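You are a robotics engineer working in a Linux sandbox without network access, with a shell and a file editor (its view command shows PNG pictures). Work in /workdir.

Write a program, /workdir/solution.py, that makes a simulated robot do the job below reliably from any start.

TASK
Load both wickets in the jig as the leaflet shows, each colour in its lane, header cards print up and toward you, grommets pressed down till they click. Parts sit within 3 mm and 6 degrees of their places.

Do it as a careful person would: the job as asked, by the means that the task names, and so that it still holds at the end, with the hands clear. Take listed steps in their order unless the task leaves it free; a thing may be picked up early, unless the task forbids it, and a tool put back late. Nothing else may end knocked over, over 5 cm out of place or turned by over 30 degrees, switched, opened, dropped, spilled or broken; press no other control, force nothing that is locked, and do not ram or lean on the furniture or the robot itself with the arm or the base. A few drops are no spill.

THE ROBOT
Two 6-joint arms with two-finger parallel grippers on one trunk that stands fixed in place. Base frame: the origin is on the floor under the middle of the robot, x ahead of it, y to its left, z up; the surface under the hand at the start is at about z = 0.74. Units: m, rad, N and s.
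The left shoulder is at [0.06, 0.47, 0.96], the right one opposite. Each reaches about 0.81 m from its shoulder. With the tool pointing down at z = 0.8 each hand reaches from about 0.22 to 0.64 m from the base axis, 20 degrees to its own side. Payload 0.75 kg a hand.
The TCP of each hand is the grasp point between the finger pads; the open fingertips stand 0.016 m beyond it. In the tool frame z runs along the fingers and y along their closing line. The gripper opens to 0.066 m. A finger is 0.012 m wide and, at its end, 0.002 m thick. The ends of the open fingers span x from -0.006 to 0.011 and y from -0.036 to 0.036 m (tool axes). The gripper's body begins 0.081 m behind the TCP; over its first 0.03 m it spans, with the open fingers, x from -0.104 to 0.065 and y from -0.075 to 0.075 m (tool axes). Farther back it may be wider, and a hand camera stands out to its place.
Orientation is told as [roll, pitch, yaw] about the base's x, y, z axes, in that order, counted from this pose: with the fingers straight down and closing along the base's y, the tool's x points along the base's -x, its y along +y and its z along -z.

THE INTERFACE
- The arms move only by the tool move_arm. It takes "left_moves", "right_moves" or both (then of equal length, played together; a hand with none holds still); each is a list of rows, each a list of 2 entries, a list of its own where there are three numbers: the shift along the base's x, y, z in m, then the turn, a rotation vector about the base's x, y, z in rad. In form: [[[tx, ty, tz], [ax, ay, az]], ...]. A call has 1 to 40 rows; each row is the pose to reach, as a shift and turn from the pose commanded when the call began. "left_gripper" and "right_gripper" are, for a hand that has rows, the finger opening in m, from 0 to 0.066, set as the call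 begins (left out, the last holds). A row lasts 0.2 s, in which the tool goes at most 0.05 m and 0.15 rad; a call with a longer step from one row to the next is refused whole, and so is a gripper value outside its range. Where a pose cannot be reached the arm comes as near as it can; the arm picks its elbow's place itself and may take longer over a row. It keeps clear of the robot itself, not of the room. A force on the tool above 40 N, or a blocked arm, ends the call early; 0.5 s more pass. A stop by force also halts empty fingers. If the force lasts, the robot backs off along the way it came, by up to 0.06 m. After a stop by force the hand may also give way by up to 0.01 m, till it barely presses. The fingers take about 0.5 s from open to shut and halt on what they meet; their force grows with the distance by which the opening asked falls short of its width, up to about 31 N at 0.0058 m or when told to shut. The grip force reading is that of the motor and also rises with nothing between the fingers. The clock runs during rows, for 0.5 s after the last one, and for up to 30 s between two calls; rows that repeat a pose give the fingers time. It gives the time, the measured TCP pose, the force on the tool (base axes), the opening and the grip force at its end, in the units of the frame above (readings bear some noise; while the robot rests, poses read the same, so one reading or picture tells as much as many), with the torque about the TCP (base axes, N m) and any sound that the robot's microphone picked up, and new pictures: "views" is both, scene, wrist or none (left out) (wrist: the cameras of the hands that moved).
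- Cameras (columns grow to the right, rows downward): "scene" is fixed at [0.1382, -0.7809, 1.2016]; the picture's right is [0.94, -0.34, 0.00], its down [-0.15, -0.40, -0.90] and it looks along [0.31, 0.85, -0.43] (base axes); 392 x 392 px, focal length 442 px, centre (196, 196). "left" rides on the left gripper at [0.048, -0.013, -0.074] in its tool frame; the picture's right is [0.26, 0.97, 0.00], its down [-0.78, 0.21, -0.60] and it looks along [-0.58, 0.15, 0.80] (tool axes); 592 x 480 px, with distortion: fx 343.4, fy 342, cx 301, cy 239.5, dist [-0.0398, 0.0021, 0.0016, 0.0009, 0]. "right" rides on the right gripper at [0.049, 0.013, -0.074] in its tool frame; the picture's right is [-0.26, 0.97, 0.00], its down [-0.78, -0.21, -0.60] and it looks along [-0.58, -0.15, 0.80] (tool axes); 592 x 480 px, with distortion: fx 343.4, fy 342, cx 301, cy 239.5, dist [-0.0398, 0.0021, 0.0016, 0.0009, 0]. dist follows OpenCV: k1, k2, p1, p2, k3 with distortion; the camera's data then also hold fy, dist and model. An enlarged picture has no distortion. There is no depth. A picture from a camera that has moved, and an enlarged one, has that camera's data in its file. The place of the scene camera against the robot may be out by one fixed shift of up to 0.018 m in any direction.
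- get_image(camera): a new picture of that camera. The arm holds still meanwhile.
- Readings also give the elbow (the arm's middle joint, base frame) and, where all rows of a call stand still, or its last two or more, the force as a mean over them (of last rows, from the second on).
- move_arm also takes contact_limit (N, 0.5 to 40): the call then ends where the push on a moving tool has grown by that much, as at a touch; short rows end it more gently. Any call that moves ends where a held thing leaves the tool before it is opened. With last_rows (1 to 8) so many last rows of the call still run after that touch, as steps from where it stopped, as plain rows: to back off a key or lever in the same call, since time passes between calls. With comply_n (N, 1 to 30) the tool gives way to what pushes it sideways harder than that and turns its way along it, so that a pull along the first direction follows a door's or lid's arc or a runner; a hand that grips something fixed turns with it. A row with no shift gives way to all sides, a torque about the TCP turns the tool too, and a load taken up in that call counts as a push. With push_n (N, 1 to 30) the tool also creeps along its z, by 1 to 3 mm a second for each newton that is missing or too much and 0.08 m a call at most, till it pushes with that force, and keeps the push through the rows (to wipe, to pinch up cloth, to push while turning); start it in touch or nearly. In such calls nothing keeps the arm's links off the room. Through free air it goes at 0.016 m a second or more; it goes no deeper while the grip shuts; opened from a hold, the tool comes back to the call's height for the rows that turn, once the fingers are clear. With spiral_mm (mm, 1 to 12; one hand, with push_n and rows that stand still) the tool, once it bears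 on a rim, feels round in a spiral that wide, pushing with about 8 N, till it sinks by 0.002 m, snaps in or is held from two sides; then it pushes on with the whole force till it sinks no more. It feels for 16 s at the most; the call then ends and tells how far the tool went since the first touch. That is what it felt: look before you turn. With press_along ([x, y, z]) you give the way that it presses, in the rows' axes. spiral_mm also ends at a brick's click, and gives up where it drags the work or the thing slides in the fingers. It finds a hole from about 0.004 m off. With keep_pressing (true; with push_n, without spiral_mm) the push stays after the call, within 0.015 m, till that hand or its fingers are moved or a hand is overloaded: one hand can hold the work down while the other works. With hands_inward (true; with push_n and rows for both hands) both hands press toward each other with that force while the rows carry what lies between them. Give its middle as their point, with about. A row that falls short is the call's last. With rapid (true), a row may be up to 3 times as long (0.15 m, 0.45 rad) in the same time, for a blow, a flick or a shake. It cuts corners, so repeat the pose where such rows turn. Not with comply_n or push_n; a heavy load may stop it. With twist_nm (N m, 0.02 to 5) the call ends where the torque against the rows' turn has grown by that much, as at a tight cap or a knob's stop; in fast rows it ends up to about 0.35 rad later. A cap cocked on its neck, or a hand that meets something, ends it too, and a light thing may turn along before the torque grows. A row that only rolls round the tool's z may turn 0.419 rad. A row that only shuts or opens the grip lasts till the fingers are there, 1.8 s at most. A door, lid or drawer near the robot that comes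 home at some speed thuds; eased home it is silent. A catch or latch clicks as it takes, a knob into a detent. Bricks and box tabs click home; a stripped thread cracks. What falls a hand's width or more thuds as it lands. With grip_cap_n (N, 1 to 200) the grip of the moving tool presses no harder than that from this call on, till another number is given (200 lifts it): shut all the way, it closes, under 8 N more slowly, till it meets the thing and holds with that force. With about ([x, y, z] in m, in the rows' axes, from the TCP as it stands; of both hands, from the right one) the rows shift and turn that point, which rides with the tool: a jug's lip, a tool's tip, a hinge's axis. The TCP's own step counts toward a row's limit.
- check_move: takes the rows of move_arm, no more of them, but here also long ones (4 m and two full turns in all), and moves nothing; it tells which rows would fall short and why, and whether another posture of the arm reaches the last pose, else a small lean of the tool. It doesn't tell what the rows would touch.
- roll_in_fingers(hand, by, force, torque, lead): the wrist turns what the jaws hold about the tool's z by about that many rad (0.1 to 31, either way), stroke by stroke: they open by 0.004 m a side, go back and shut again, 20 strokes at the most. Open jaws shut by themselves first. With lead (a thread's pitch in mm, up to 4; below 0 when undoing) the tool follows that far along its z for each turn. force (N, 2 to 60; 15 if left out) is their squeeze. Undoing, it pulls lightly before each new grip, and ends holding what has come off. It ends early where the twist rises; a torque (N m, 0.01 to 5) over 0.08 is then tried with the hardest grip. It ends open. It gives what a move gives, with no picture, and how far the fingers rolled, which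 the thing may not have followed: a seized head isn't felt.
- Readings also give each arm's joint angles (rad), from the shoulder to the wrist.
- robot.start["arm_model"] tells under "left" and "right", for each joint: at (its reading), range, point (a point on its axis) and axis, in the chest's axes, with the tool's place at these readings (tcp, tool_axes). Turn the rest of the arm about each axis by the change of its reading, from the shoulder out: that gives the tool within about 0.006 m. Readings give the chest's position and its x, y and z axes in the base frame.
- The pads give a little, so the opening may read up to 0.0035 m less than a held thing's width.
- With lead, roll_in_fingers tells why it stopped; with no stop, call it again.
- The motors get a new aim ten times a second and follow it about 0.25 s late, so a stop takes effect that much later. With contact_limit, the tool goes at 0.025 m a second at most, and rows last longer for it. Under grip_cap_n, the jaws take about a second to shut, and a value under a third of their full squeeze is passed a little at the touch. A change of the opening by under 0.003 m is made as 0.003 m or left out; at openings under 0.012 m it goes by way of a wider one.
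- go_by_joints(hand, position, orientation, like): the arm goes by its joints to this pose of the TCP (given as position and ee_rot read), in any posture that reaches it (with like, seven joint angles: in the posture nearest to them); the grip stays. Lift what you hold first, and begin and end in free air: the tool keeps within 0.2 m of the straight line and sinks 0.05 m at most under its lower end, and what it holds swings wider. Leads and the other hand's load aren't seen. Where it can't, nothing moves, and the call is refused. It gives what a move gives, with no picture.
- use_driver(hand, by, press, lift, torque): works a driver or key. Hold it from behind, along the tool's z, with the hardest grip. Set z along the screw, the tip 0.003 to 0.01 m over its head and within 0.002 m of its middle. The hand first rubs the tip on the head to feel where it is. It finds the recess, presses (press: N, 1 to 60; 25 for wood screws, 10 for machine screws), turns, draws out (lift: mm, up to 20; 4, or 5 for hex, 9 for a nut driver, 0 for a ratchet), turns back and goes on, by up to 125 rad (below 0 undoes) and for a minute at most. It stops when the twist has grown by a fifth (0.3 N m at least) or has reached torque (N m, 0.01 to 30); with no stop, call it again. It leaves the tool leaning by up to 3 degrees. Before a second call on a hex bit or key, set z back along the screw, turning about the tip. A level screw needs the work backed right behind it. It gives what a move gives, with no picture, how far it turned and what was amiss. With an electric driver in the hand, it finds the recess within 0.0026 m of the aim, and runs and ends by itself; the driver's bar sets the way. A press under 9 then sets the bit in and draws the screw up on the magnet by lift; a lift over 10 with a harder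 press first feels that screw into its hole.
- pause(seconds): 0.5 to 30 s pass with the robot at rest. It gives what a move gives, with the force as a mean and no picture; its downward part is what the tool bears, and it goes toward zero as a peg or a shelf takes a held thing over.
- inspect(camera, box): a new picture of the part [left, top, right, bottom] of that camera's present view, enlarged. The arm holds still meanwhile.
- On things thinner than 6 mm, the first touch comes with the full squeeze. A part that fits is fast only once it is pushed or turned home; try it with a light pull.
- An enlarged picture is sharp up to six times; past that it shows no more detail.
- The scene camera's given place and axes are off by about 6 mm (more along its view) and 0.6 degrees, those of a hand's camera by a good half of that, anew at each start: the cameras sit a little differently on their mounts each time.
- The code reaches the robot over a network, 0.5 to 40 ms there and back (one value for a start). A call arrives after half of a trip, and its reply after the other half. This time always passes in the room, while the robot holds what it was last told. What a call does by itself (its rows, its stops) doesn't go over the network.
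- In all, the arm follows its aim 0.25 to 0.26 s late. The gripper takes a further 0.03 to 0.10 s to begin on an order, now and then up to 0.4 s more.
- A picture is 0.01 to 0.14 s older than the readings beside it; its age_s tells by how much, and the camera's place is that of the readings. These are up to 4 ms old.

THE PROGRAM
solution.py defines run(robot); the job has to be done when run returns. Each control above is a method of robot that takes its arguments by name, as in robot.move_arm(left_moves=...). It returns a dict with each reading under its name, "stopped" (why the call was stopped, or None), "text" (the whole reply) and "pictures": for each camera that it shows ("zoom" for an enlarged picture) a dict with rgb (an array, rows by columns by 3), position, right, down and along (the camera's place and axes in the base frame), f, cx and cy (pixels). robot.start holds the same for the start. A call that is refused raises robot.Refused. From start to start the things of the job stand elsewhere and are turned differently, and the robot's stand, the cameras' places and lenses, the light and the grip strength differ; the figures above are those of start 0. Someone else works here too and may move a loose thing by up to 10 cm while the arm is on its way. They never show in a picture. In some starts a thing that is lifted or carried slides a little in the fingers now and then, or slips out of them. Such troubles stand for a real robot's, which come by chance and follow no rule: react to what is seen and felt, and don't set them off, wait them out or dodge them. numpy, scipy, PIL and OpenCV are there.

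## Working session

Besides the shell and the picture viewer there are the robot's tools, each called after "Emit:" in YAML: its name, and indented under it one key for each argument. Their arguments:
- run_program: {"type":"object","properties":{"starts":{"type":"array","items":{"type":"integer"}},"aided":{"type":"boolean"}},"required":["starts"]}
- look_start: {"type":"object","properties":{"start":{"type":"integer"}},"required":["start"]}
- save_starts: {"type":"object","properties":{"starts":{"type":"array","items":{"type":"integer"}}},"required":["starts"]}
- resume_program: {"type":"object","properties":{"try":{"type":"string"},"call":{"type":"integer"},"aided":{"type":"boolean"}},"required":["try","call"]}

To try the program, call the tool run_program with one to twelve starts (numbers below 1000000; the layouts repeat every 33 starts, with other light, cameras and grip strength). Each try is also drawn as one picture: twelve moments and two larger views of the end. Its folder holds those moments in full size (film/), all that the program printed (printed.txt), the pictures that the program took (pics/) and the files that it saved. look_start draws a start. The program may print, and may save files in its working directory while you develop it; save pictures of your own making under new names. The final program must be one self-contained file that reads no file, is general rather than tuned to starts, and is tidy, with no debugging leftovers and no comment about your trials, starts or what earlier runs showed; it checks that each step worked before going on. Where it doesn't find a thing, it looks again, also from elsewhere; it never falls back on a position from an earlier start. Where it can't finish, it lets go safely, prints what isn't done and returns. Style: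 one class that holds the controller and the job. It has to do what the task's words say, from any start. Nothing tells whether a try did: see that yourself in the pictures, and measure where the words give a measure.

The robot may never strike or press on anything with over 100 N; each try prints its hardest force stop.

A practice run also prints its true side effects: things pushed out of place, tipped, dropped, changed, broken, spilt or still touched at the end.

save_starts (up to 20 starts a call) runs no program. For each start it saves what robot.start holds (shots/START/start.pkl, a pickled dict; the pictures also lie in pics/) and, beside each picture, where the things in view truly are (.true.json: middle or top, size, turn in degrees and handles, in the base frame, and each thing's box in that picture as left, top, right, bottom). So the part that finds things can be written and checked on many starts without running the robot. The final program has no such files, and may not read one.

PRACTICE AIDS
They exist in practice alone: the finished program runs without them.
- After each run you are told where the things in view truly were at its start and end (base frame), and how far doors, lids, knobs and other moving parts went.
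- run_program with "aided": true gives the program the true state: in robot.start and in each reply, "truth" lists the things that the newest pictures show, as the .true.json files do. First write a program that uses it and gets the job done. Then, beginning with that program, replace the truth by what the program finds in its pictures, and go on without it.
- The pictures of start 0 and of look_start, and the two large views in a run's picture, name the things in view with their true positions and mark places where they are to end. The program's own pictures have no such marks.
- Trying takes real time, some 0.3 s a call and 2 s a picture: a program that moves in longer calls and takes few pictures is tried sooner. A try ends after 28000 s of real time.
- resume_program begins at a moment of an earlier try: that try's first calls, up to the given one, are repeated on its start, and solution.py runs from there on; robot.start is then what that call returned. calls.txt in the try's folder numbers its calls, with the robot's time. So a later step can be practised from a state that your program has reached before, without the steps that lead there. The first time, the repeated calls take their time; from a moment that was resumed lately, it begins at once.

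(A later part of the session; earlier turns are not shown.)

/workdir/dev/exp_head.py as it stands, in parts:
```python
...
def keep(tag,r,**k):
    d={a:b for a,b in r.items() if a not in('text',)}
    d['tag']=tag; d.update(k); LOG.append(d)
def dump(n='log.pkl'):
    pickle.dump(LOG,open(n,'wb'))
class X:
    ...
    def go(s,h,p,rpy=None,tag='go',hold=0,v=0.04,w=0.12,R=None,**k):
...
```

View /workdir/dev/t.png

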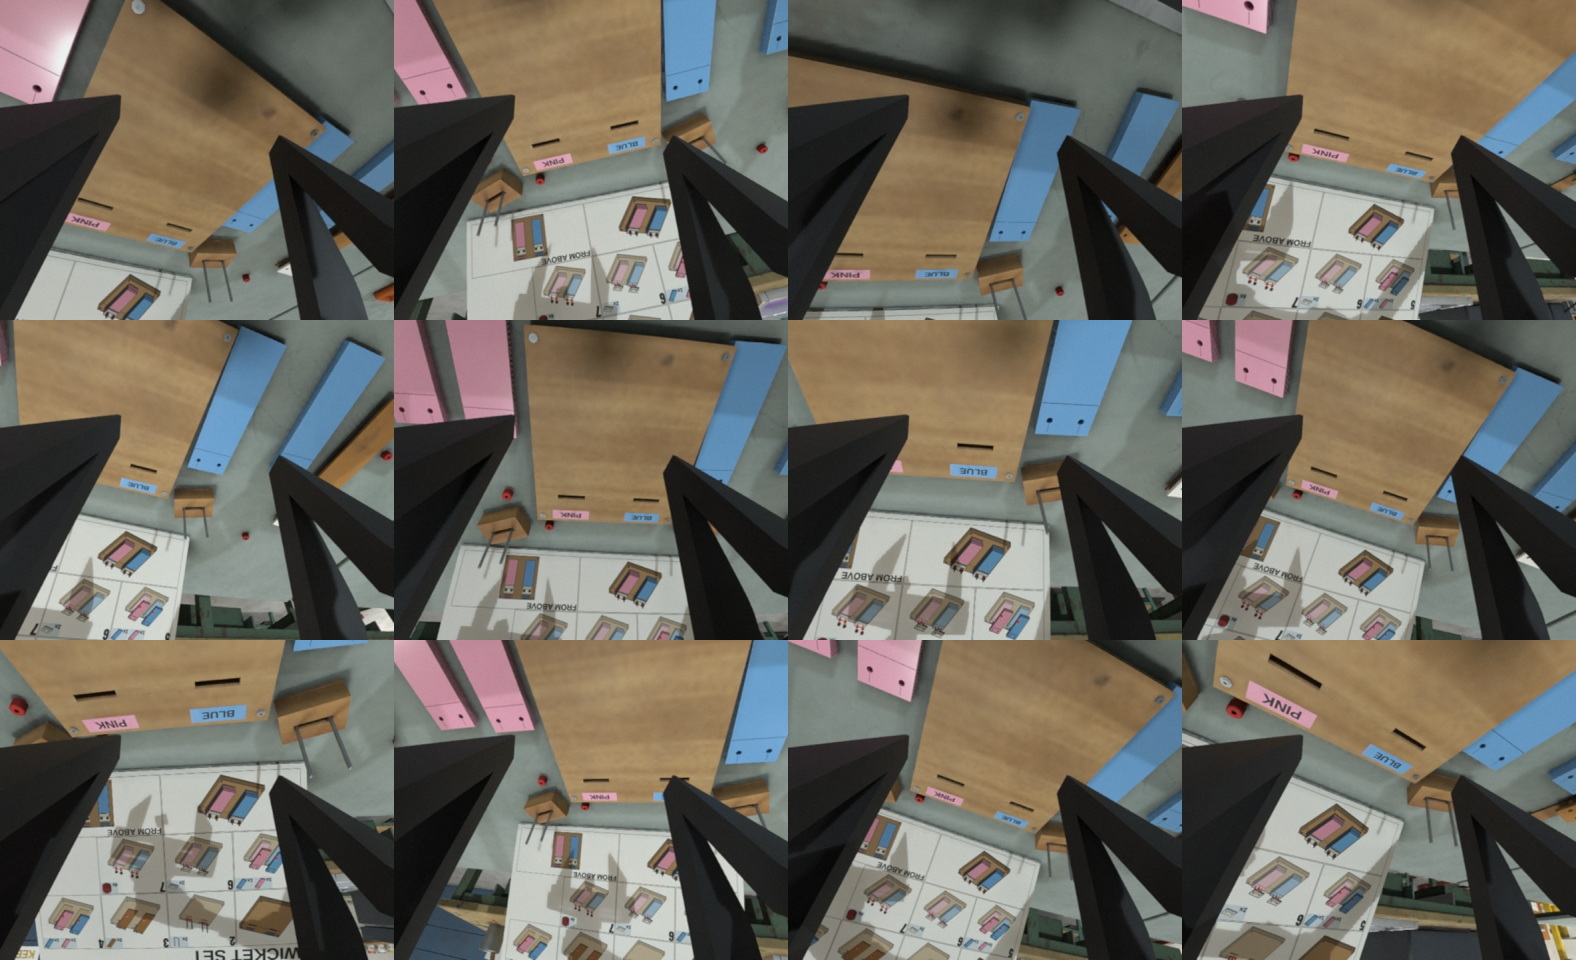

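```bash
cd /workdir; cat dev/exp_head.py > solution.py; cat >> solution.py <<'E'
def run(robot):
    x=X(robot); t=time.time()
    x.go('right',[0.33,-0.40,1.0])
    x.go('left',[0.25,0.65,1.0])
    def z(cam,box,tag):
        keep(tag,robot.inspect(camera=cam,box=box))
    z('scene',[125,130,210,230],'jig')
    z('scene',[125,130,210,175],'jig')
    z('scene',[60,110,130,180],'parts')
    z('scene',[10,110,80,180],'parts')
    h='left'
    def view(p,rpy,tag,box=[200,140,400,300],**k):
        x.go(h,p,rpy,tag=tag,hold=2,views='wrist',**k)
        if box: z('left',box,tag+'z')
    x.go(h,[0.50,0.44,0.9],[0,0,0])
    view([0.47,0.44,0.80],[0,0,0],'header')
    view([0.41,0.45,0.80],[0,0,0],'back')
    view([0.36,0.36,0.80],[0,0,0],'wad')
    x.go(h,[0.45,0.38,0.88],[0,0,0])
    view([0.565,0.385,0.79],[0,0,0],'grommet',box=[240,160,360,260])
    x.go(h,[0.45,0.30,0.90],[0,0,0])
    view([0.49,0.235,0.85],[0,0,18],'wicket')
    view([0.49,0.235,0.82],[0,-25,18],'wicket')
    x.go(h,[0.42,0.15,0.90],[0,0,0])
    view([0.42,0.14,0.81],[0,0,0],'slot')
    x.go(h,[0.30,0.10,0.87],[0,0,0])
    for w in [0.066,0.056,0.046,0.036,0.024,0.014,0.004,0.0]:
        x.go(h,[0.30,0.10,0.87],[0,0,0],tag='grip',hold=3,views='wrist',left_gripper=w)
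        print(w,x.r['left_gripper_width'],x.r['left_grip_force'])
    dump()
E
```

```text
(no output)
```

Emit:
run_program:
  starts: [1]
  aided: true

```text
start 1: the program ran to its end; ended at 36 s after 33 calls; force stops 0; side effects: none; picture: runs/006_start1/film.png
truly, at the start (base frame, m): wire wicket middle [0.534, 0.247, 0.786], turned -72.0 degrees; backing card middle [0.369, 0.451, 0.756], turned -94.0 degrees; blue bag wad middle [0.372, 0.236, 0.747], turned -87.0 degrees; blue bag wad middle [0.337, 0.36, 0.747], turned -86.0 degrees; header card middle [0.521, 0.44, 0.756], turned -94.0 degrees; wire wicket middle [0.553, -0.055, 0.786], turned -70.0 degrees; backing card middle [0.318, -0.259, 0.756], turned -117.0 degrees; pink bag wad middle [0.309, -0.048, 0.747], turned -91.0 degrees; pink bag wad middle [0.298, -0.13, 0.747], turned -90.0 degrees; header card middle [0.453, -0.328, 0.756], turned -117.0 degrees; rubber grommet middle [0.599, 0.387, 0.746], turned -29.0 degrees; rubber grommet middle [0.347, 0.516, 0.746], turned -39.0 degrees; rubber grommet middle [0.496, -0.045, 0.746], turned -155.0 degrees; wire holder middle [0.534, 0.247, 0.753], turned -72.0 degrees; card rest middle [0.36, -0.28, 0.747], turned -117.0 degrees; wire holder middle [0.553, -0.055, 0.753], turned -70.0 degrees
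truly, at the end (base frame, m): wire wicket middle [0.534, 0.247, 0.786], turned -72.0 degrees; backing card middle [0.369, 0.451, 0.756], turned -94.0 degrees; blue bag wad middle [0.372, 0.236, 0.747], turned -87.0 degrees; blue bag wad middle [0.337, 0.36, 0.747], turned -86.0 degrees; header card middle [0.521, 0.44, 0.756], turned -94.0 degrees; backing card middle [0.318, -0.259, 0.756], turned -117.0 degrees; pink bag wad middle [0.309, -0.048, 0.747], turned -91.0 degrees; pink bag wad middle [0.298, -0.13, 0.747], turned -90.0 degrees; header card middle [0.453, -0.328, 0.756], turned -117.0 degrees; card rest middle [0.36, -0.28, 0.747], turned -117.0 degrees; wire holder middle [0.534, 0.247, 0.753], turned -72.0 degrees; wire holder middle [0.553, -0.055, 0.753], turned -70.0 degrees; card rest middle [0.416, 0.447, 0.747], turned -94.0 degrees; leaflet middle [0.722, 0.063, 0.873], turned -92.0 degrees
0.066 0.0659 0.0
0.056 0.056 0.0
0.046 0.0461 0.0
0.036 0.036 0.1
0.024 0.0239 0.0
0.014 0.014 0.0
0.004 0.0041 0.0
0.0 0.0 25.8
```

```bash
cd /workdir; cat > dev/util.py <<'E'
import pickle, numpy as np, cv2
np.set_printoptions(precision=4,suppress=True,linewidth=200)
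def load(run,n='log.pkl'):
    import glob
    return pickle.load(open(glob.glob(f'/workdir/runs/{run}*/{n}')[0],'rb'))
def mont(ims,cols,fn='/workdir/dev/t.png',size=None,labels=None):
    if size is None: size=(ims[0].shape[1],ims[0].shape[0])
    out=[]
    for i,im in enumerate(ims):
        if im.ndim==2: im=np.dstack([im]*3)
        im=np.ascontiguousarray(im.astype(np.uint8))
        s=min(size[0]/im.shape[1],size[1]/im.shape[0])
        im=cv2.resize(im,(int(im.shape[1]*s+.01),int(im.shape[0]*s+.01)),interpolation=cv2.INTER_AREA if s<1 else cv2.INTER_CUBIC)
        im=cv2.copyMakeBorder(im,0,max(0,size[1]-im.shape[0]),0,max(0,size[0]-im.shape[1]),0)[:size[1],:size[0]]
        im=np.ascontiguousarray(im)
        if labels is not None: cv2.putText(im,str(labels[i]),(4,16),0,0.5,(255,255,0),1,cv2.LINE_AA)
        out.append(im)
    while len(out)%cols: out.append(out[0]*0)
    cv2.imwrite(fn,np.vstack([np.hstack(out[i:i+cols]) for i in range(0,len(out),cols)])[:,:,::-1])
E
cd dev; python3 -c "
from util import *
L=load('006')
ims=[(d['tag'],p['rgb']) for d in L[1:] for k,p in d.get('pictures',{}).items()]
a=[i for i in ims if i[0] not in('grip','jig','parts')]
mont([i[1] for i in a[:12]],4,size=(493,400))
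a=[i for i in ims if i[0] in('grip','jig','parts')]
mont([i[1] for i in a],4,size=(493,400),fn='t2.png')
"
```

```text
(no output)
```

View /workdir/dev/t.png

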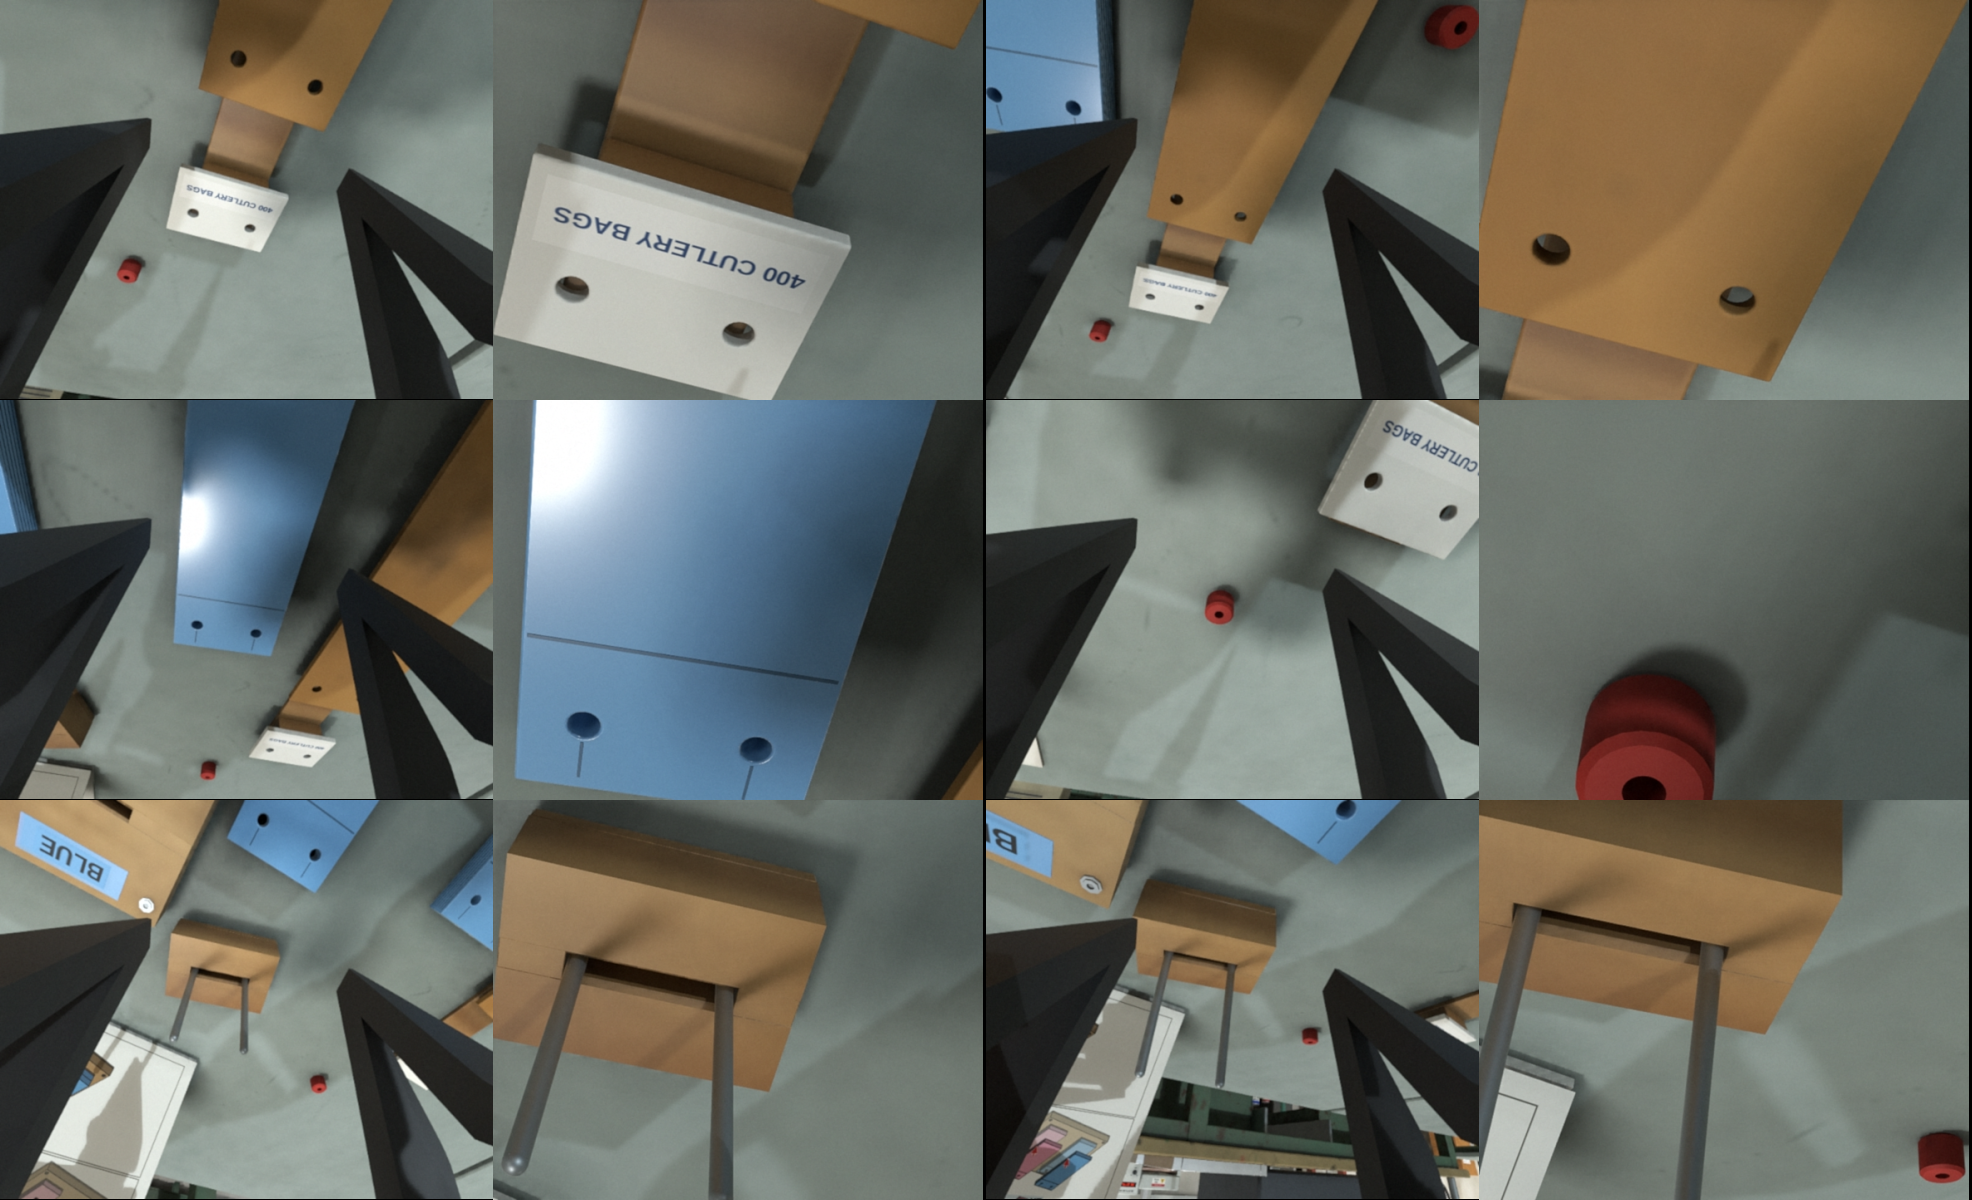

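View /workdir/dev/t2.png

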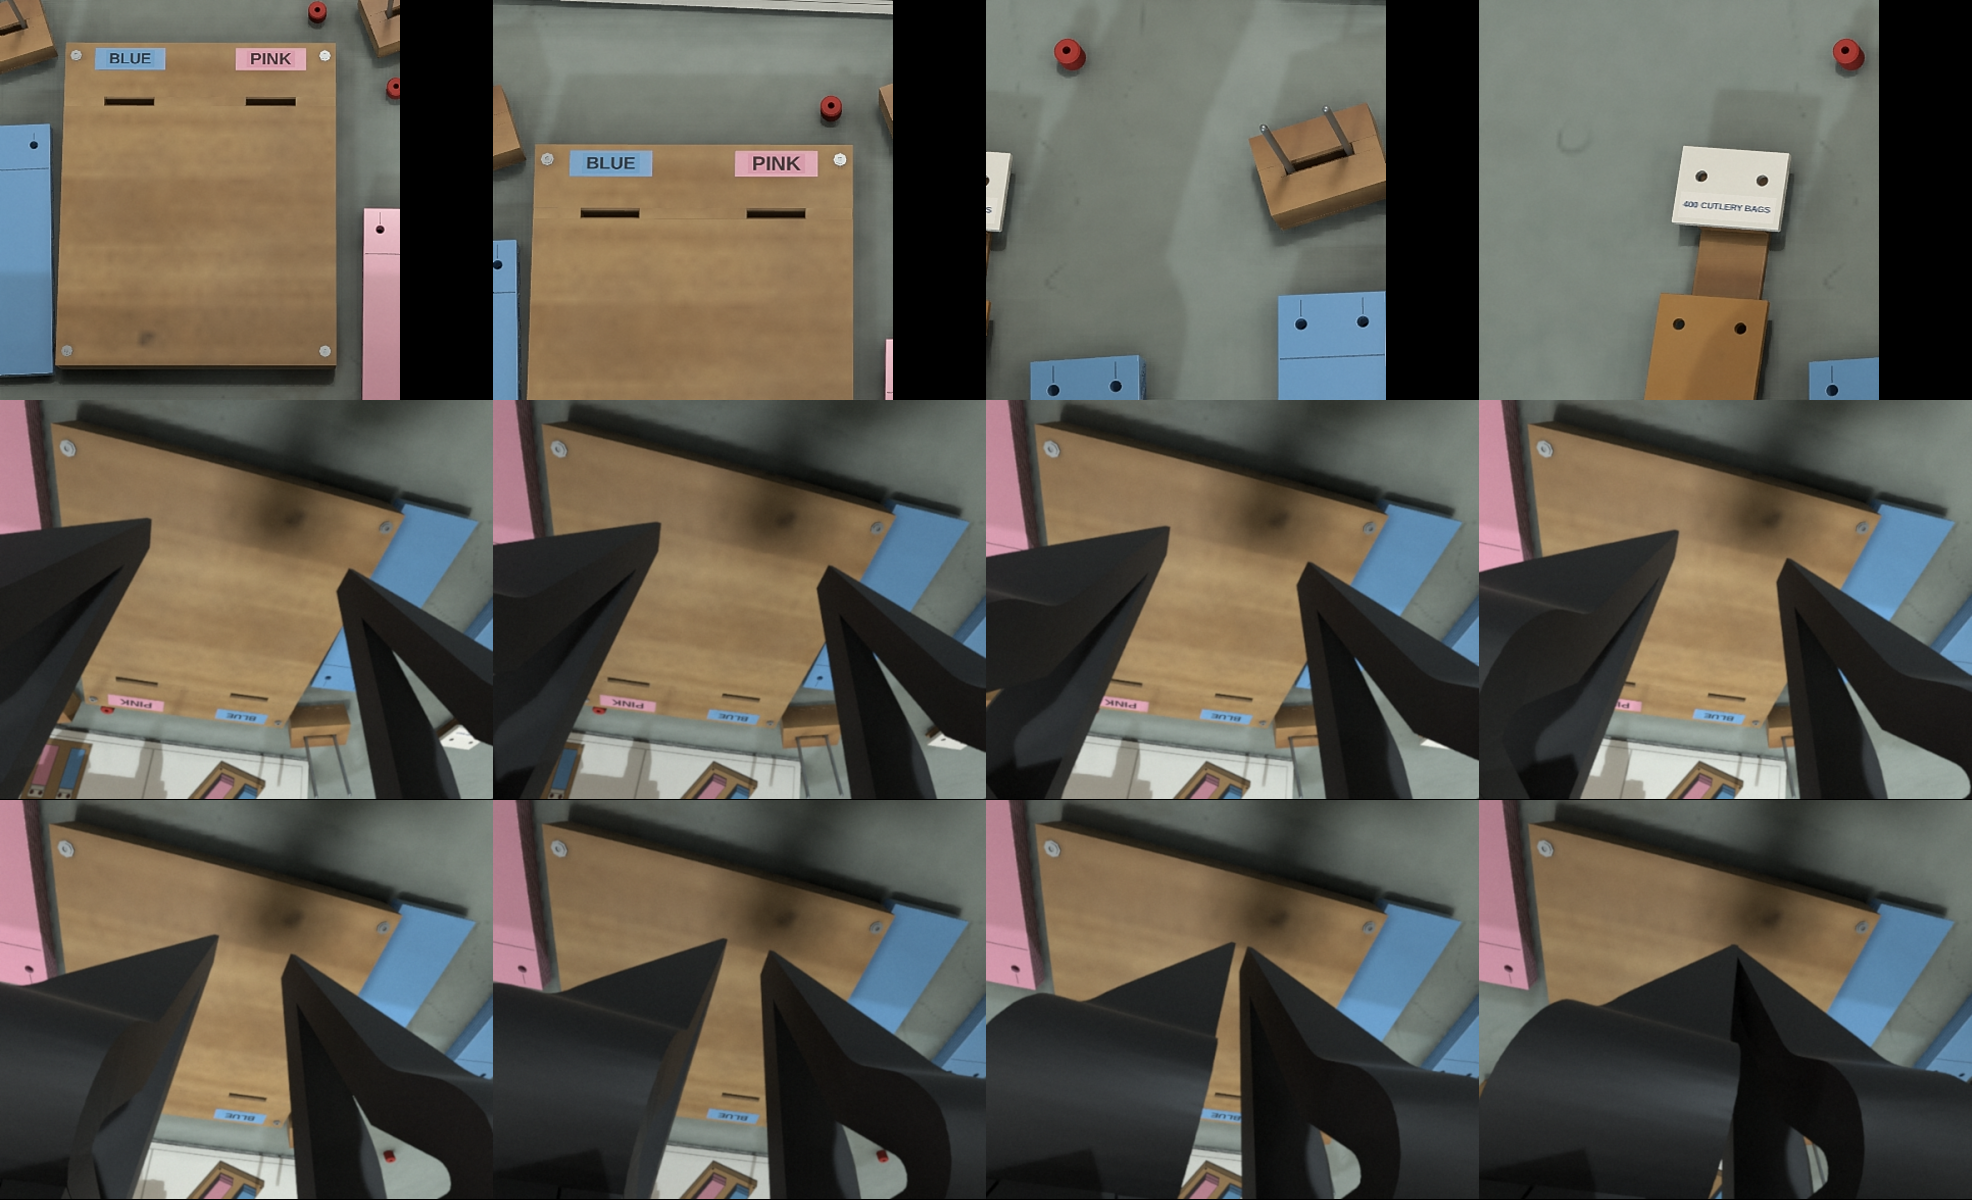

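```bash
cd /workdir/dev; cat > a2.py <<'E'
from util import *
L=load('006')
Z=[d['pictures']['zoom'] for d in L if d['tag'] in('jig','parts')]
def back(p,uv,z):
    d=np.array(p['along'])+np.array(p['right'])*(uv[0]-p['cx'])/p['f']+np.array(p['down'])*(uv[1]-p['cy'])/p['f']
    return p['position']+d*(z-p['position'][2])/d[2]
def rect(p,z,x0,x1,y0,y1,res):
    xs=np.arange(x1,x0,-res); ys=np.arange(y1,y0,-res)
    X,Y=np.meshgrid(xs,ys,indexing='ij')
    P=np.stack([X,Y,X*0+z],-1)-p['position']
    a=P@p['along']
    return cv2.remap(p['rgb'],(P@p['right']/a*p['f']+p['cx']).astype('f'),(P@p['down']/a*p['f']+p['cy']).astype('f'),cv2.INTER_CUBIC)
p=Z[0]
im=rect(p,0.766,0.26,0.54,-0.03,0.23,0.00025)
for k in range(0,im.shape[0],40): im[k,::4]=255
for k in range(0,im.shape[1],40): im[::4,k]=255
cv2.imwrite('t.png',im[:,:,::-1])
E
python3 a2.py
```

```text
(no output)
```

View /workdir/dev/t.png

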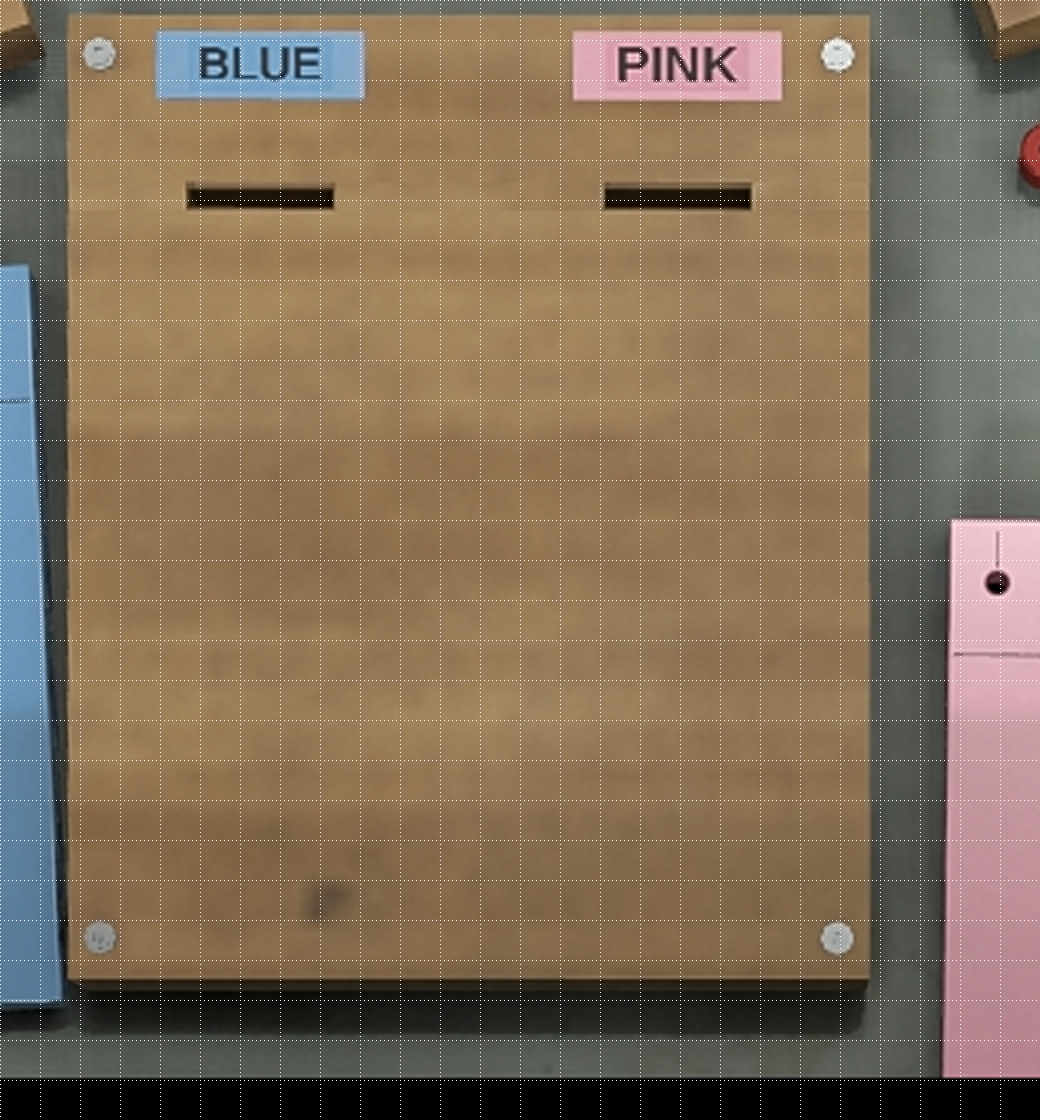

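```bash
cd /workdir/dev; cat > ba.py <<'E'
from util import *
from scipy.spatial.transform import Rotation as Rot
from scipy.optimize import least_squares
def camT(p):
    R=np.stack([p['right'],p['down'],p['along']],1); u,_,v=np.linalg.svd(R)
    T=np.eye(4); T[:3,:3]=u@v; T[:3,3]=p['position']; return T
def proj(p,Pc):
    x=Pc[...,0]/Pc[...,2]; y=Pc[...,1]/Pc[...,2]
    if 'dist' in p:
        k1,k2,p1,p2,k3=p['dist']; r=np.minimum(x*x+y*y,4)
        g=1+k1*r+k2*r*r
        x,y=x*g+2*p1*x*y+p2*(r+2*x*x), y*g+p1*(r+2*y*y)+2*p2*x*y
    return np.stack([p['f']*x+p['cx'],p.get('fy',p['f'])*y+p['cy']],-1)
def ex(v):
    T=np.eye(4); T[:3,:3]=Rot.from_rotvec(v[3:]).as_matrix(); T[:3,3]=v[:3]; return T
def lg(T): return np.r_[T[:3,3],Rot.from_matrix(T[:3,:3]).as_rotvec()]
def ap(T,P): return P@T[:3,:3].T+T[:3,3]
inv=np.linalg.inv
def rectpts(x0,x1,y0,y1,z,step):
    C=np.array([[x0,y0,z],[x1,y0,z],[x1,y1,z],[x0,y1,z]]); P=[];D=[];S=[]
    for i in range(4):
        a,b=C[i],C[(i+1)%4]; L=np.linalg.norm(b-a); n=max(2,int(L/step))
        t=(np.arange(n)+.5)/n; t=0.0015/L+t*(1-0.003/L)
        P.append(a+t[:,None]*(b-a)); D.append(np.tile((b-a)/L,(n,1))); S+= [i]*n
    return np.vstack(P),np.vstack(D),np.array(S)
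def jig():
    P=[];D=[];G=[]
    for g,a in enumerate([(-.195,.045,-.1,.1,0,.004),(.024,.041,.026,.078,0,.002),(.024,.041,-.078,-.026,0,.002),(-.003,.003,.0335,.0705,0,.002),(-.003,.003,-.0705,-.0335,0,.002)]):
        p,d,s=rectpts(*a);P.append(p);D.append(d);G.append(g*4+s)
    return np.vstack(P),np.vstack(D),np.concatenate(G)
def search(img,uv,n,R,ok):
    t=np.arange(-R,R+.01,.5)
    S=uv[:,None]+n[:,None]*t[None,:,None]
    prof=cv2.remap(img,S[...,0].astype('f'),S[...,1].astype('f'),cv2.INTER_LINEAR,borderMode=cv2.BORDER_REPLICATE)
    m=cv2.remap(ok,S[...,0].astype('f'),S[...,1].astype('f'),cv2.INTER_NEAREST).min(1)>0
    g=np.linalg.norm(prof[:,2:]-prof[:,:-2],axis=2)
    k=np.clip(g.argmax(1),1,g.shape[1]-2); i=np.arange(len(k))
    a,b,c=g[i,k-1],g[i,k],g[i,k+1]
    off=t[k+1]+.5*np.clip(.5*(a-c)/np.minimum(a-2*b+c,-1e-6),-1,1)
    return off,m&(b>6)&(b>=a)&(b>=c)
def fit(p,T,model,ok,Rs=(12,8,5,3,2.5)):
    img=cv2.GaussianBlur(p['rgb'].astype('f'),(0,0),.8); P,D,G=model
    for R in Rs:
        Pc=ap(T,P); uv=proj(p,Pc); d=proj(p,ap(T,P+D*1e-4))-uv; d/=np.linalg.norm(d,axis=1)[:,None]; n=np.stack([d[:,1],-d[:,0]],1)
        off,m=search(img,uv,n,R,ok); m&=Pc[:,2]>.02
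        tg=(uv+n*off[:,None])[m]
        f=lambda v:((proj(p,ap(ex(v)@T,P[m]))-tg)*n[m]).sum(1)
        s=least_squares(f,np.zeros(6),loss='cauchy',f_scale=R/8,x_scale=1e-3)
        T=ex(s.x)@T
    return T,s,(m,tg,n[m])
def fingers(V,h):
    m=np.percentile(np.array([d['pictures'][h]['rgb'].max(2) for d in V]),75,axis=0)<75
    return 1-cv2.dilate(m.astype('u1'),np.ones((7,7)))
E
cat > a3.py <<'E'
from ba import *
L=load('005'); V=[d for d in L if d['tag']=='view']; h='left'
ok=fingers(V,h)
J=np.eye(4); J[:3,3]=[0.491,0.113,0.764]
M=jig(); ims=[]
for d in V[:12]:
    p=d['pictures'][h]; T=inv(camT(p))@J
    im=p['rgb'].copy(); im[ok==0]//=3
    for u in proj(p,ap(T,M[0])): 
        if abs(u).max()<1e4: cv2.circle(im,(int(u[0]),int(u[1])),1,(0,255,0),-1)
    ims.append(im)
mont(ims,4,size=(394,320))
E
python3 a3.py
```

```text
(no output)
```

View /workdir/dev/t.png

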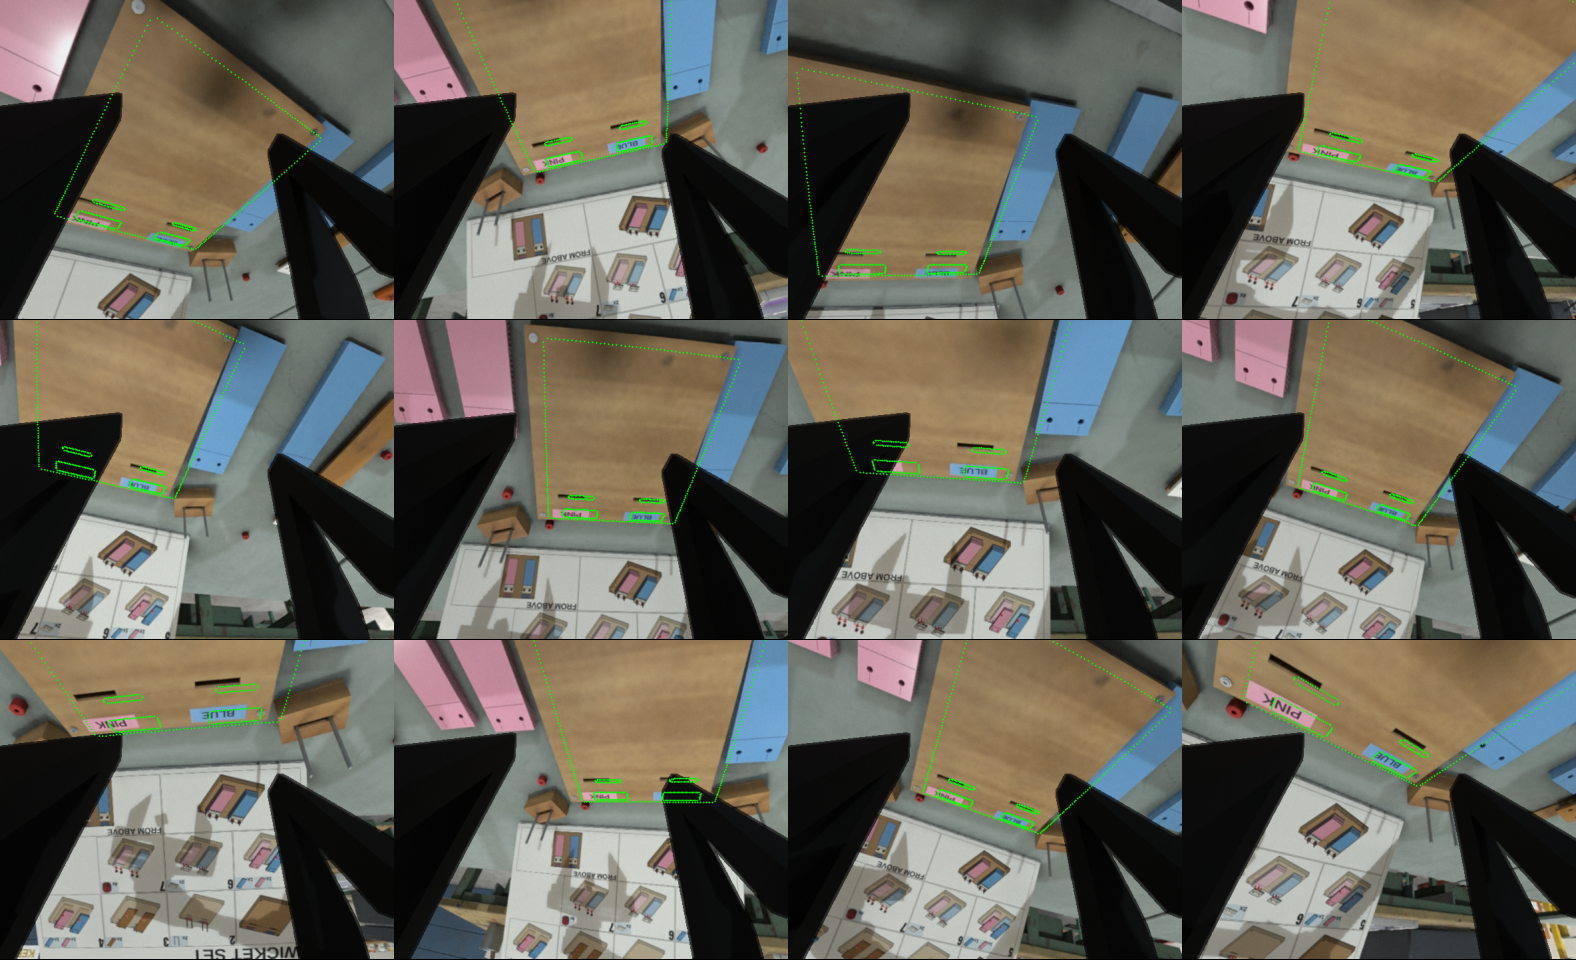

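```bash
cd /workdir/dev; cat >> ba.py <<'E'
def coarse(p,T,model,ok,span=0.018,step=0.0015,yaws=(-.04,-.02,0,.02,.04)):
    img=cv2.GaussianBlur(p['rgb'].astype('f'),(0,0),2.0)
    gx=cv2.Sobel(img,cv2.CV_32F,1,0)/8; gy=cv2.Sobel(img,cv2.CV_32F,0,1)/8
    gx*=ok[...,None]; gy*=ok[...,None]
    P,D,G=model; best=(-1,)
    s=np.arange(-span,span+1e-9,step); S=np.stack(np.meshgrid(s,s,[0]),-1).reshape(-1,3)
    for y in yaws:
        Ty=ex(np.r_[0,0,0,0,0,y]); Q=ap(Ty,P)
        uv=proj(p,ap(T,Q)); d=proj(p,ap(T,Q+D*1e-4))-uv; d/=np.linalg.norm(d,axis=1)[:,None]
        U=proj(p,ap(T,Q[None]+S[:,None])).astype('f')
        a=cv2.remap(gx,U[...,0],U[...,1],cv2.INTER_LINEAR); b=cv2.remap(gy,U[...,0],U[...,1],cv2.INTER_LINEAR)
        sc=np.minimum(np.linalg.norm(a*d[None,:,1,None]-b*d[None,:,0,None],axis=2),10).sum(1)
        k=sc.argmax()
        if sc[k]>best[0]: best=(sc[k],T@ex(np.r_[S[k],0,0,y]))
    return best[1]
E
cat > a3.py <<'E'
from ba import *
L=load('005'); V=[d for d in L if d['tag']=='view']; h='left'
ok=fingers(V,h)
J=np.eye(4); J[:3,3]=[0.491,0.105,0.764]
M=jig(); ims=[]; out=[]
for i,d in enumerate(V):
    p=d['pictures'][h]; T0=inv(camT(p))@J
    T=coarse(p,T0,M,ok)
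    T,s,(m,tg,n)=fit(p,T,M,ok,(8,6,4,3,2.5))
    C=np.linalg.inv(s.jac.T@s.jac); sd=np.sqrt(np.diag(C))*0.3
    Tc=J@inv(T); e=Tc[:3,3]-p['position']; r=Rot.from_matrix(Tc[:3,:3]@camT(p)[:3,:3].T).as_rotvec()
    print(i,m.sum(),'%.2f'%np.median(abs(s.fun)),(e*1000).round(1),np.degrees(r).round(2),np.degrees(sd[3:]).round(2))
    out.append(dict(T=T,m=m,tg=tg,n=n,sd=sd))
    im=p['rgb'].copy()
    for u in proj(p,ap(T,M[0])): 
        if abs(u).max()<1e4: cv2.circle(im,(int(u[0]+.5),int(u[1]+.5)),1,(0,255,0),-1)
    ims.append(im)
pickle.dump(out,open('fit005.pkl','wb'))
mont(ims[:12],4,size=(394,320))
E
python3 a3.py
```

```text
0 289 0.15 [13.5  9.7 -9.2] [ 0.19  0.89 -0.34] [0.05 0.03 0.02]
1 314 0.10 [14.7  8.1 -9.8] [-0.13  0.77 -0.51] [0.05 0.06 0.03]
2 273 0.11 [12.1  8.9 -9.1] [-0.09  0.66 -0.16] [0.06 0.05 0.02]
3 254 0.13 [16.1  9.3 -9.8] [ 0.59  0.9  -0.11] [0.04 0.07 0.03]
4 210 0.11 [12.9  8.3 -9.1] [-0.    0.74 -0.35] [0.07 0.12 0.08]
5 351 0.13 [13.5  8.4 -9.7] [-0.08  0.61 -0.45] [0.04 0.05 0.03]
6 192 0.08 [14.3  8.  -9. ] [-0.12  0.67 -0.1 ] [0.08 0.09 0.04]
7 330 0.14 [13.8  7.3 -9.7] [ 0.12  0.57 -0.28] [0.04 0.05 0.03]
8 130 0.26 [ 4.3  9.7 -0.8] [ 1.49 -0.84  0.93] [0.11 0.23 0.11]
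9 248 0.09 [ 15.5   6.9 -10.1] [ 0.04  0.4  -0.12] [0.06 0.07 0.05]
10 332 0.14 [ 14.5   8.2 -10.5] [ 0.46  0.56 -0.23] [0.04 0.04 0.03]
11 284 0.12 [15.3 10.  -9.3] [ 0.45  1.02 -0.17] [0.04 0.08 0.03]
12 270 0.11 [14.3  8.6 -9.4] [ 0.34  0.91 -0.26] [0.04 0.1  0.04]
13 235 0.09 [11.6  7.9 -8.8] [-0.37  0.55 -0.23] [0.04 0.08 0.03]
14 290 0.08 [14.8  6.5 -9.3] [ 0.23  0.67 -0.17] [0.07 0.1  0.04]
15 327 0.10 [12.8  8.7 -8.9] [-0.2   0.69 -0.99] [0.05 0.1  0.02]
16 261 0.08 [15.8  7.9 -9.2] [-0.06  0.37 -0.13] [0.11 0.11 0.06]
17 279 0.09 [13.4  7.5 -9.3] [-0.05  0.66 -0.3 ] [0.04 0.08 0.02]
18 253 0.11 [17.5  8.3 -8.3] [0.34 0.52 0.26] [0.06 0.1  0.03]
19 231 0.15 [12.4  1.7 17.6] [0.43 4.4  0.58] [0.13 0.05 0.02]
20 274 0.12 [16.1  6.8 -9.2] [0.04 0.46 0.05] [0.06 0.06 0.03]
21 337 0.13 [13.   7.9 -9.5] [-0.06  0.56 -0.25] [0.03 0.04 0.02]
22 308 0.12 [12.8  8.8 -9.4] [-0.09  0.67 -0.36] [0.03 0.05 0.02]
23 347 0.13 [12.8  8.5 -9. ] [-0.33  0.71 -0.38] [0.04 0.04 0.02]
24 294 0.11 [ 14.9   7.8 -10.4] [ 0.41  0.69 -0.39] [0.06 0.1  0.04]
25 260 0.12 [18.   8.3 -9.5] [0.94 0.84 0.18] [0.06 0.1  0.05]
26 320 0.13 [12.2  7.  -9.1] [-0.2   0.32  0.09] [0.02 0.04 0.02]
27 286 0.08 [14.8  7.2 -8.8] [0.22 0.74 0.07] [0.05 0.09 0.03]
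28 370 0.10 [12.4  7.  -9.7] [-0.43  0.37 -0.43] [0.04 0.05 0.02]
29 215 0.09 [12.6  8.2 -8.9] [-0.33  0.75 -0.51] [0.09 0.11 0.05]
30 352 0.15 [13.3  8.2 -9.7] [-0.15  0.61 -0.45] [0.04 0.06 0.03]
31 290 0.10 [15.4  6.5 -8.9] [0.2  0.53 0.03] [0.07 0.09 0.03]
32 223 0.11 [14.1  6.4 -9.2] [0.43 0.42 0.15] [0.04 0.08 0.06]
33 339 0.11 [12.8  8.2 -9.1] [-0.4   0.59 -0.32] [0.03 0.04 0.02]
34 156 0.06 [14.9  7.6 -8.2] [0.2  0.84 0.15] [0.13 0.14 0.09]
35 265 0.10 [17.4  6.7 -9.3] [0.52 0.57 0.1 ] [0.09 0.09 0.04]
```

```bash
cd /workdir/dev; cat > kin.py <<'E'
from ba import *
IDX=[0,1,3,4,5,6]
class Arm:
    def __init__(s,start,h):
        m=start['arm_model'][h]; s.h=h
        s.at=np.array(m['at'])[IDX]; s.pt=np.array(m['point'])[IDX]+start['chest position']; s.ax=np.array(m['axis'])[IDX]
        s.ax/=np.linalg.norm(s.ax,axis=1)[:,None]; s.rng=np.array(m['range'])[IDX]
        u,_,v=np.linalg.svd(np.array(m['tool_axes']).T)
        s.T=np.eye(4); s.T[:3,:3]=u@v; s.T[:3,3]=np.array(m['tcp'])+start['chest position']
    def fk(s,q,full=False):
        T=np.eye(4); pts=[];axs=[]
        for i in range(6):
            pts.append(T[:3,:3]@s.pt[i]+T[:3,3]); axs.append(T[:3,:3]@s.ax[i])
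            E=np.eye(4); E[:3,:3]=Rot.from_rotvec(s.ax[i]*(q[i]-s.at[i])).as_matrix(); E[:3,3]=s.pt[i]-E[:3,:3]@s.pt[i]
            T=T@E
        T=T@s.T
        return (T,np.array(pts),np.array(axs)) if full else T
    def jac(s,q):
        T,p,a=s.fk(q,True)
        return T,np.vstack([np.cross(a,T[:3,3]-p).T,a.T])
    def ik(s,T,q):
        q=np.array(q,float)
        for _ in range(20):
            F,J=s.jac(q); e=np.r_[T[:3,3]-F[:3,3],Rot.from_matrix(T[:3,:3]@F[:3,:3].T).as_rotvec()]
            q+=np.linalg.solve(J.T@J+1e-8*np.eye(6),J.T@e)
            if abs(e).max()<1e-7: break
        return q
    def grav(s,q):
        T,p,a=s.fk(q,True)
        ms=[(1,1.0,(p[1]+p[2])/2),(2,0.6,p[2]),(2,0.5,p[3]),(4,0.4,p[4]),(5,0.8,(p[4]+T[:3,3])/2)]
        return np.array([sum(m*np.cross(c-p[i],[0,0,-9.8])@a[i] for j,m,c in ms if j>=i) for i in range(6)])
def tool(d,h):
    T=np.eye(4); T[:3,:3]=Rot.from_euler('xyz',d[h+'_ee_rot']).as_matrix()@np.diag([-1.,1,-1]); T[:3,3]=d[h+'_position']; return T
def qs(d,h): return np.array(d[h+'_joint angles'])[IDX]
E
cat > a4.py <<'E'
from kin import *
L=load('005'); h='left'; A=Arm(L[0],h)
F=pickle.load(open('fit005.pkl','rb'))
I=[i for i,d in enumerate(L) if d['tag']=='view']
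for i in I[:6]:
    d=L[i]; print((lg(inv(A.fk(qs(d,h)))@tool(d,h))*1000).round(1), (lg(inv(tool(d,h))@camT(d['pictures'][h]))*1000).round(1), (A.ik(tool(d,h),qs(d,h))-qs(d,h)).round(4))
M=jig(); D=[]
for k,i in enumerate(I):
    if k in(8,19): continue
    d=L[i]; q=A.ik(tool(d,h),qs(d,h)); 
    D.append(dict(q=q,dq=np.sign(qs(d,h)-qs(L[i-1],h)),g=A.grav(q),mount=inv(tool(d,h))@camT(d['pictures'][h]),p=d['pictures'][h],**F[k]))
print(np.array([d['g'] for d in D])[:5])
J0=np.eye(4); J0[:3,3]=[0.491,0.105,0.764]
def run(use):
    def cam(x,d):
        dq=x[12:18]*use[0]+x[18:24]*d['g']*use[1]*.3+x[24:30]*d['dq']*use[2]+x[30:36]*np.tanh(d['g']/.05)*use[3]
        return A.fk(d['q']+dq)@d['mount']@ex(x[6:12])
    def f(x):
        J=J0@ex(x[:6]*[1,1,1,0,0,1]); r=[]
        for d in D:
            e=lg(d['T']@inv(J)@cam(x,d)); r.append(e*[2000,2000,2000,600,600,600])
        return np.r_[np.concatenate(r),x[:6]/.03,x[6:9]/.004,x[9:12]/.008,x[12:]/.03]
    s=least_squares(f,np.zeros(36),x_scale=1e-3)
    r=s.fun[:len(D)*6].reshape(-1,6)/[2000,2000,2000,600,600,600]
    print(use,'rms',(r.std(0)*1000).round(2)); print((s.x.reshape(-1,6)*1000).round(1))
    return s
for u in[(0,0,0,0),(1,0,0,0),(1,1,0,0),(1,0,1,0),(1,1,1,0),(1,1,1,1)]: run(u)
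E
python3 a4.py
```

```text
[-0.5 -0.  -0.  -0.9  0.1 -0. ] [  48.5  -12.1  -74.8 -542.3 -417.6 1264. ] [-0.001   0.0011 -0.0021 -0.0002  0.0018 -0.0009]
[ 0.2  0.4  0.8 -0.   3.  -0.2] [  48.7  -12.1  -75.  -543.9 -419.2 1263.7] [-0.0013  0.0009  0.0009  0.0013  0.0007 -0.001 ]
[ 0.3  0.1  0.2 -2.2  0.5  0.4] [  48.5  -11.8  -74.6 -542.  -418.5 1264.3] [ 0.0008  0.0006 -0.0001 -0.0007  0.0016  0.0005]
[-0.1  0.2  0.4 -1.4  0.6  1.1] [  48.2  -12.2  -74.5 -542.9 -418.8 1264. ] [-0.0005  0.0009 -0.0006  0.0002  0.001  -0.0015]
[ 0.4 -0.4 -0.5  1.3  0.3 -0.3] [  48.2  -12.2  -74.6 -542.  -418.7 1264.5] [ 0.0009 -0.0004 -0.0011  0.001   0.0006  0.0009]
[ 0.4 -0.4 -0.5  2.3  0.7  0.5] [  48.3  -12.4  -74.9 -543.7 -417.7 1264.6] [ 0.0004 -0.0011  0.      0.002  -0.0001 -0.0004]
[[ 0.     10.6439  4.2082  0.032  -0.1096 -0.0001]
 [ 0.      9.7543  4.4078  0.104  -0.0471 -0.0001]
 [ 0.      8.9003  3.8921 -0.0279 -0.1841 -0.0002]
 [ 0.     10.5195  4.3052  0.2129 -0.0088 -0.    ]
 [ 0.      8.0823  4.3236  0.0591 -0.0539 -0.0001]]
(0, 0, 0, 0) rms [0.64 0.56 0.29 1.53 5.29 5.2 ]
[[-14.3  -8.4   2.4  -0.   -0.  -11.2]
 [  1.7  -4.4   5.5   9.5  -6.4  14.7]
 [  0.    0.    0.    0.    0.    0. ]
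 [  0.    0.    0.    0.    0.    0. ]
 [  0.    0.    0.    0.    0.    0. ]
 [  0.    0.    0.    0.    0.    0. ]]
(1, 0, 0, 0) rms [0.46 0.45 0.35 1.65 1.55 0.98]
[[-13.2  -5.5  -0.9  -0.   -0.   -0. ]
 [  0.5  -4.2   6.6  -9.    1.5   2.3]
 [ -7.2   3.3   6.7  18.9  -1.7 -16.6]
 [  0.    0.    0.    0.    0.    0. ]
 [  0.    0.    0.    0.    0.    0. ]
 [  0.    0.    0.    0.    0.    0. ]]
(1, 1, 0, 0) rms [0.45 0.43 0.35 1.37 1.45 0.93]
[[-13.3  -5.5  -1.5   0.   -0.    0.3]
 [  0.5  -4.6   7.1  -9.4   1.1   1.8]
 [ -6.9   3.2   4.6  18.9  -1.4 -16.1]
 [  0.    0.1   1.7  15.3  25.5  -0.1]
 [  0.    0.    0.    0.    0.    0. ]
 [  0.    0.    0.    0.    0.    0. ]]
(1, 0, 1, 0) rms [0.48 0.45 0.36 1.31 1.28 0.93]
[[-13.2  -5.5  -1.2  -0.   -0.    0. ]
 [  0.4  -4.4   6.8  -9.2   0.9   1.9]
 [ -7.2   3.1   7.   18.9  -1.1 -16.5]
 [  0.   -0.   -0.   -0.   -0.   -0. ]
 [  0.2  -0.2  -0.3  -0.7  -0.9   0.2]
 [  0.    0.    0.    0.    0.    0. ]]
(1, 1, 1, 0) rms [0.46 0.42 0.37 1.27 1.33 0.87]
[[-13.4  -5.4  -1.5   0.    0.    0.3]
 [  0.5  -4.6   7.1  -9.4   0.9   1.7]
 [ -6.9   2.2   4.4  19.   -1.2 -16.2]
 [ -0.    0.2   2.3   4.8  18.5  -0.1]
 [  0.2  -0.1  -0.2  -0.6  -0.5   0.2]
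 [  0.    0.    0.    0.    0.    0. ]]
(1, 1, 1, 1) rms [0.46 0.43 0.36 1.26 1.33 0.85]
[[-13.4  -5.4  -1.5  -0.    0.    0.3]
 [  0.5  -4.6   7.1  -9.3   0.9   1.8]
 [ -6.9   1.1   2.2  18.9  -1.1 -16.2]
 [  0.    0.2   2.2  -0.1  13.   -0.1]
 [  0.2  -0.1  -0.2  -0.6  -0.5   0.2]
 [  0.    1.1   2.2   0.3   0.3  -3.9]]
```

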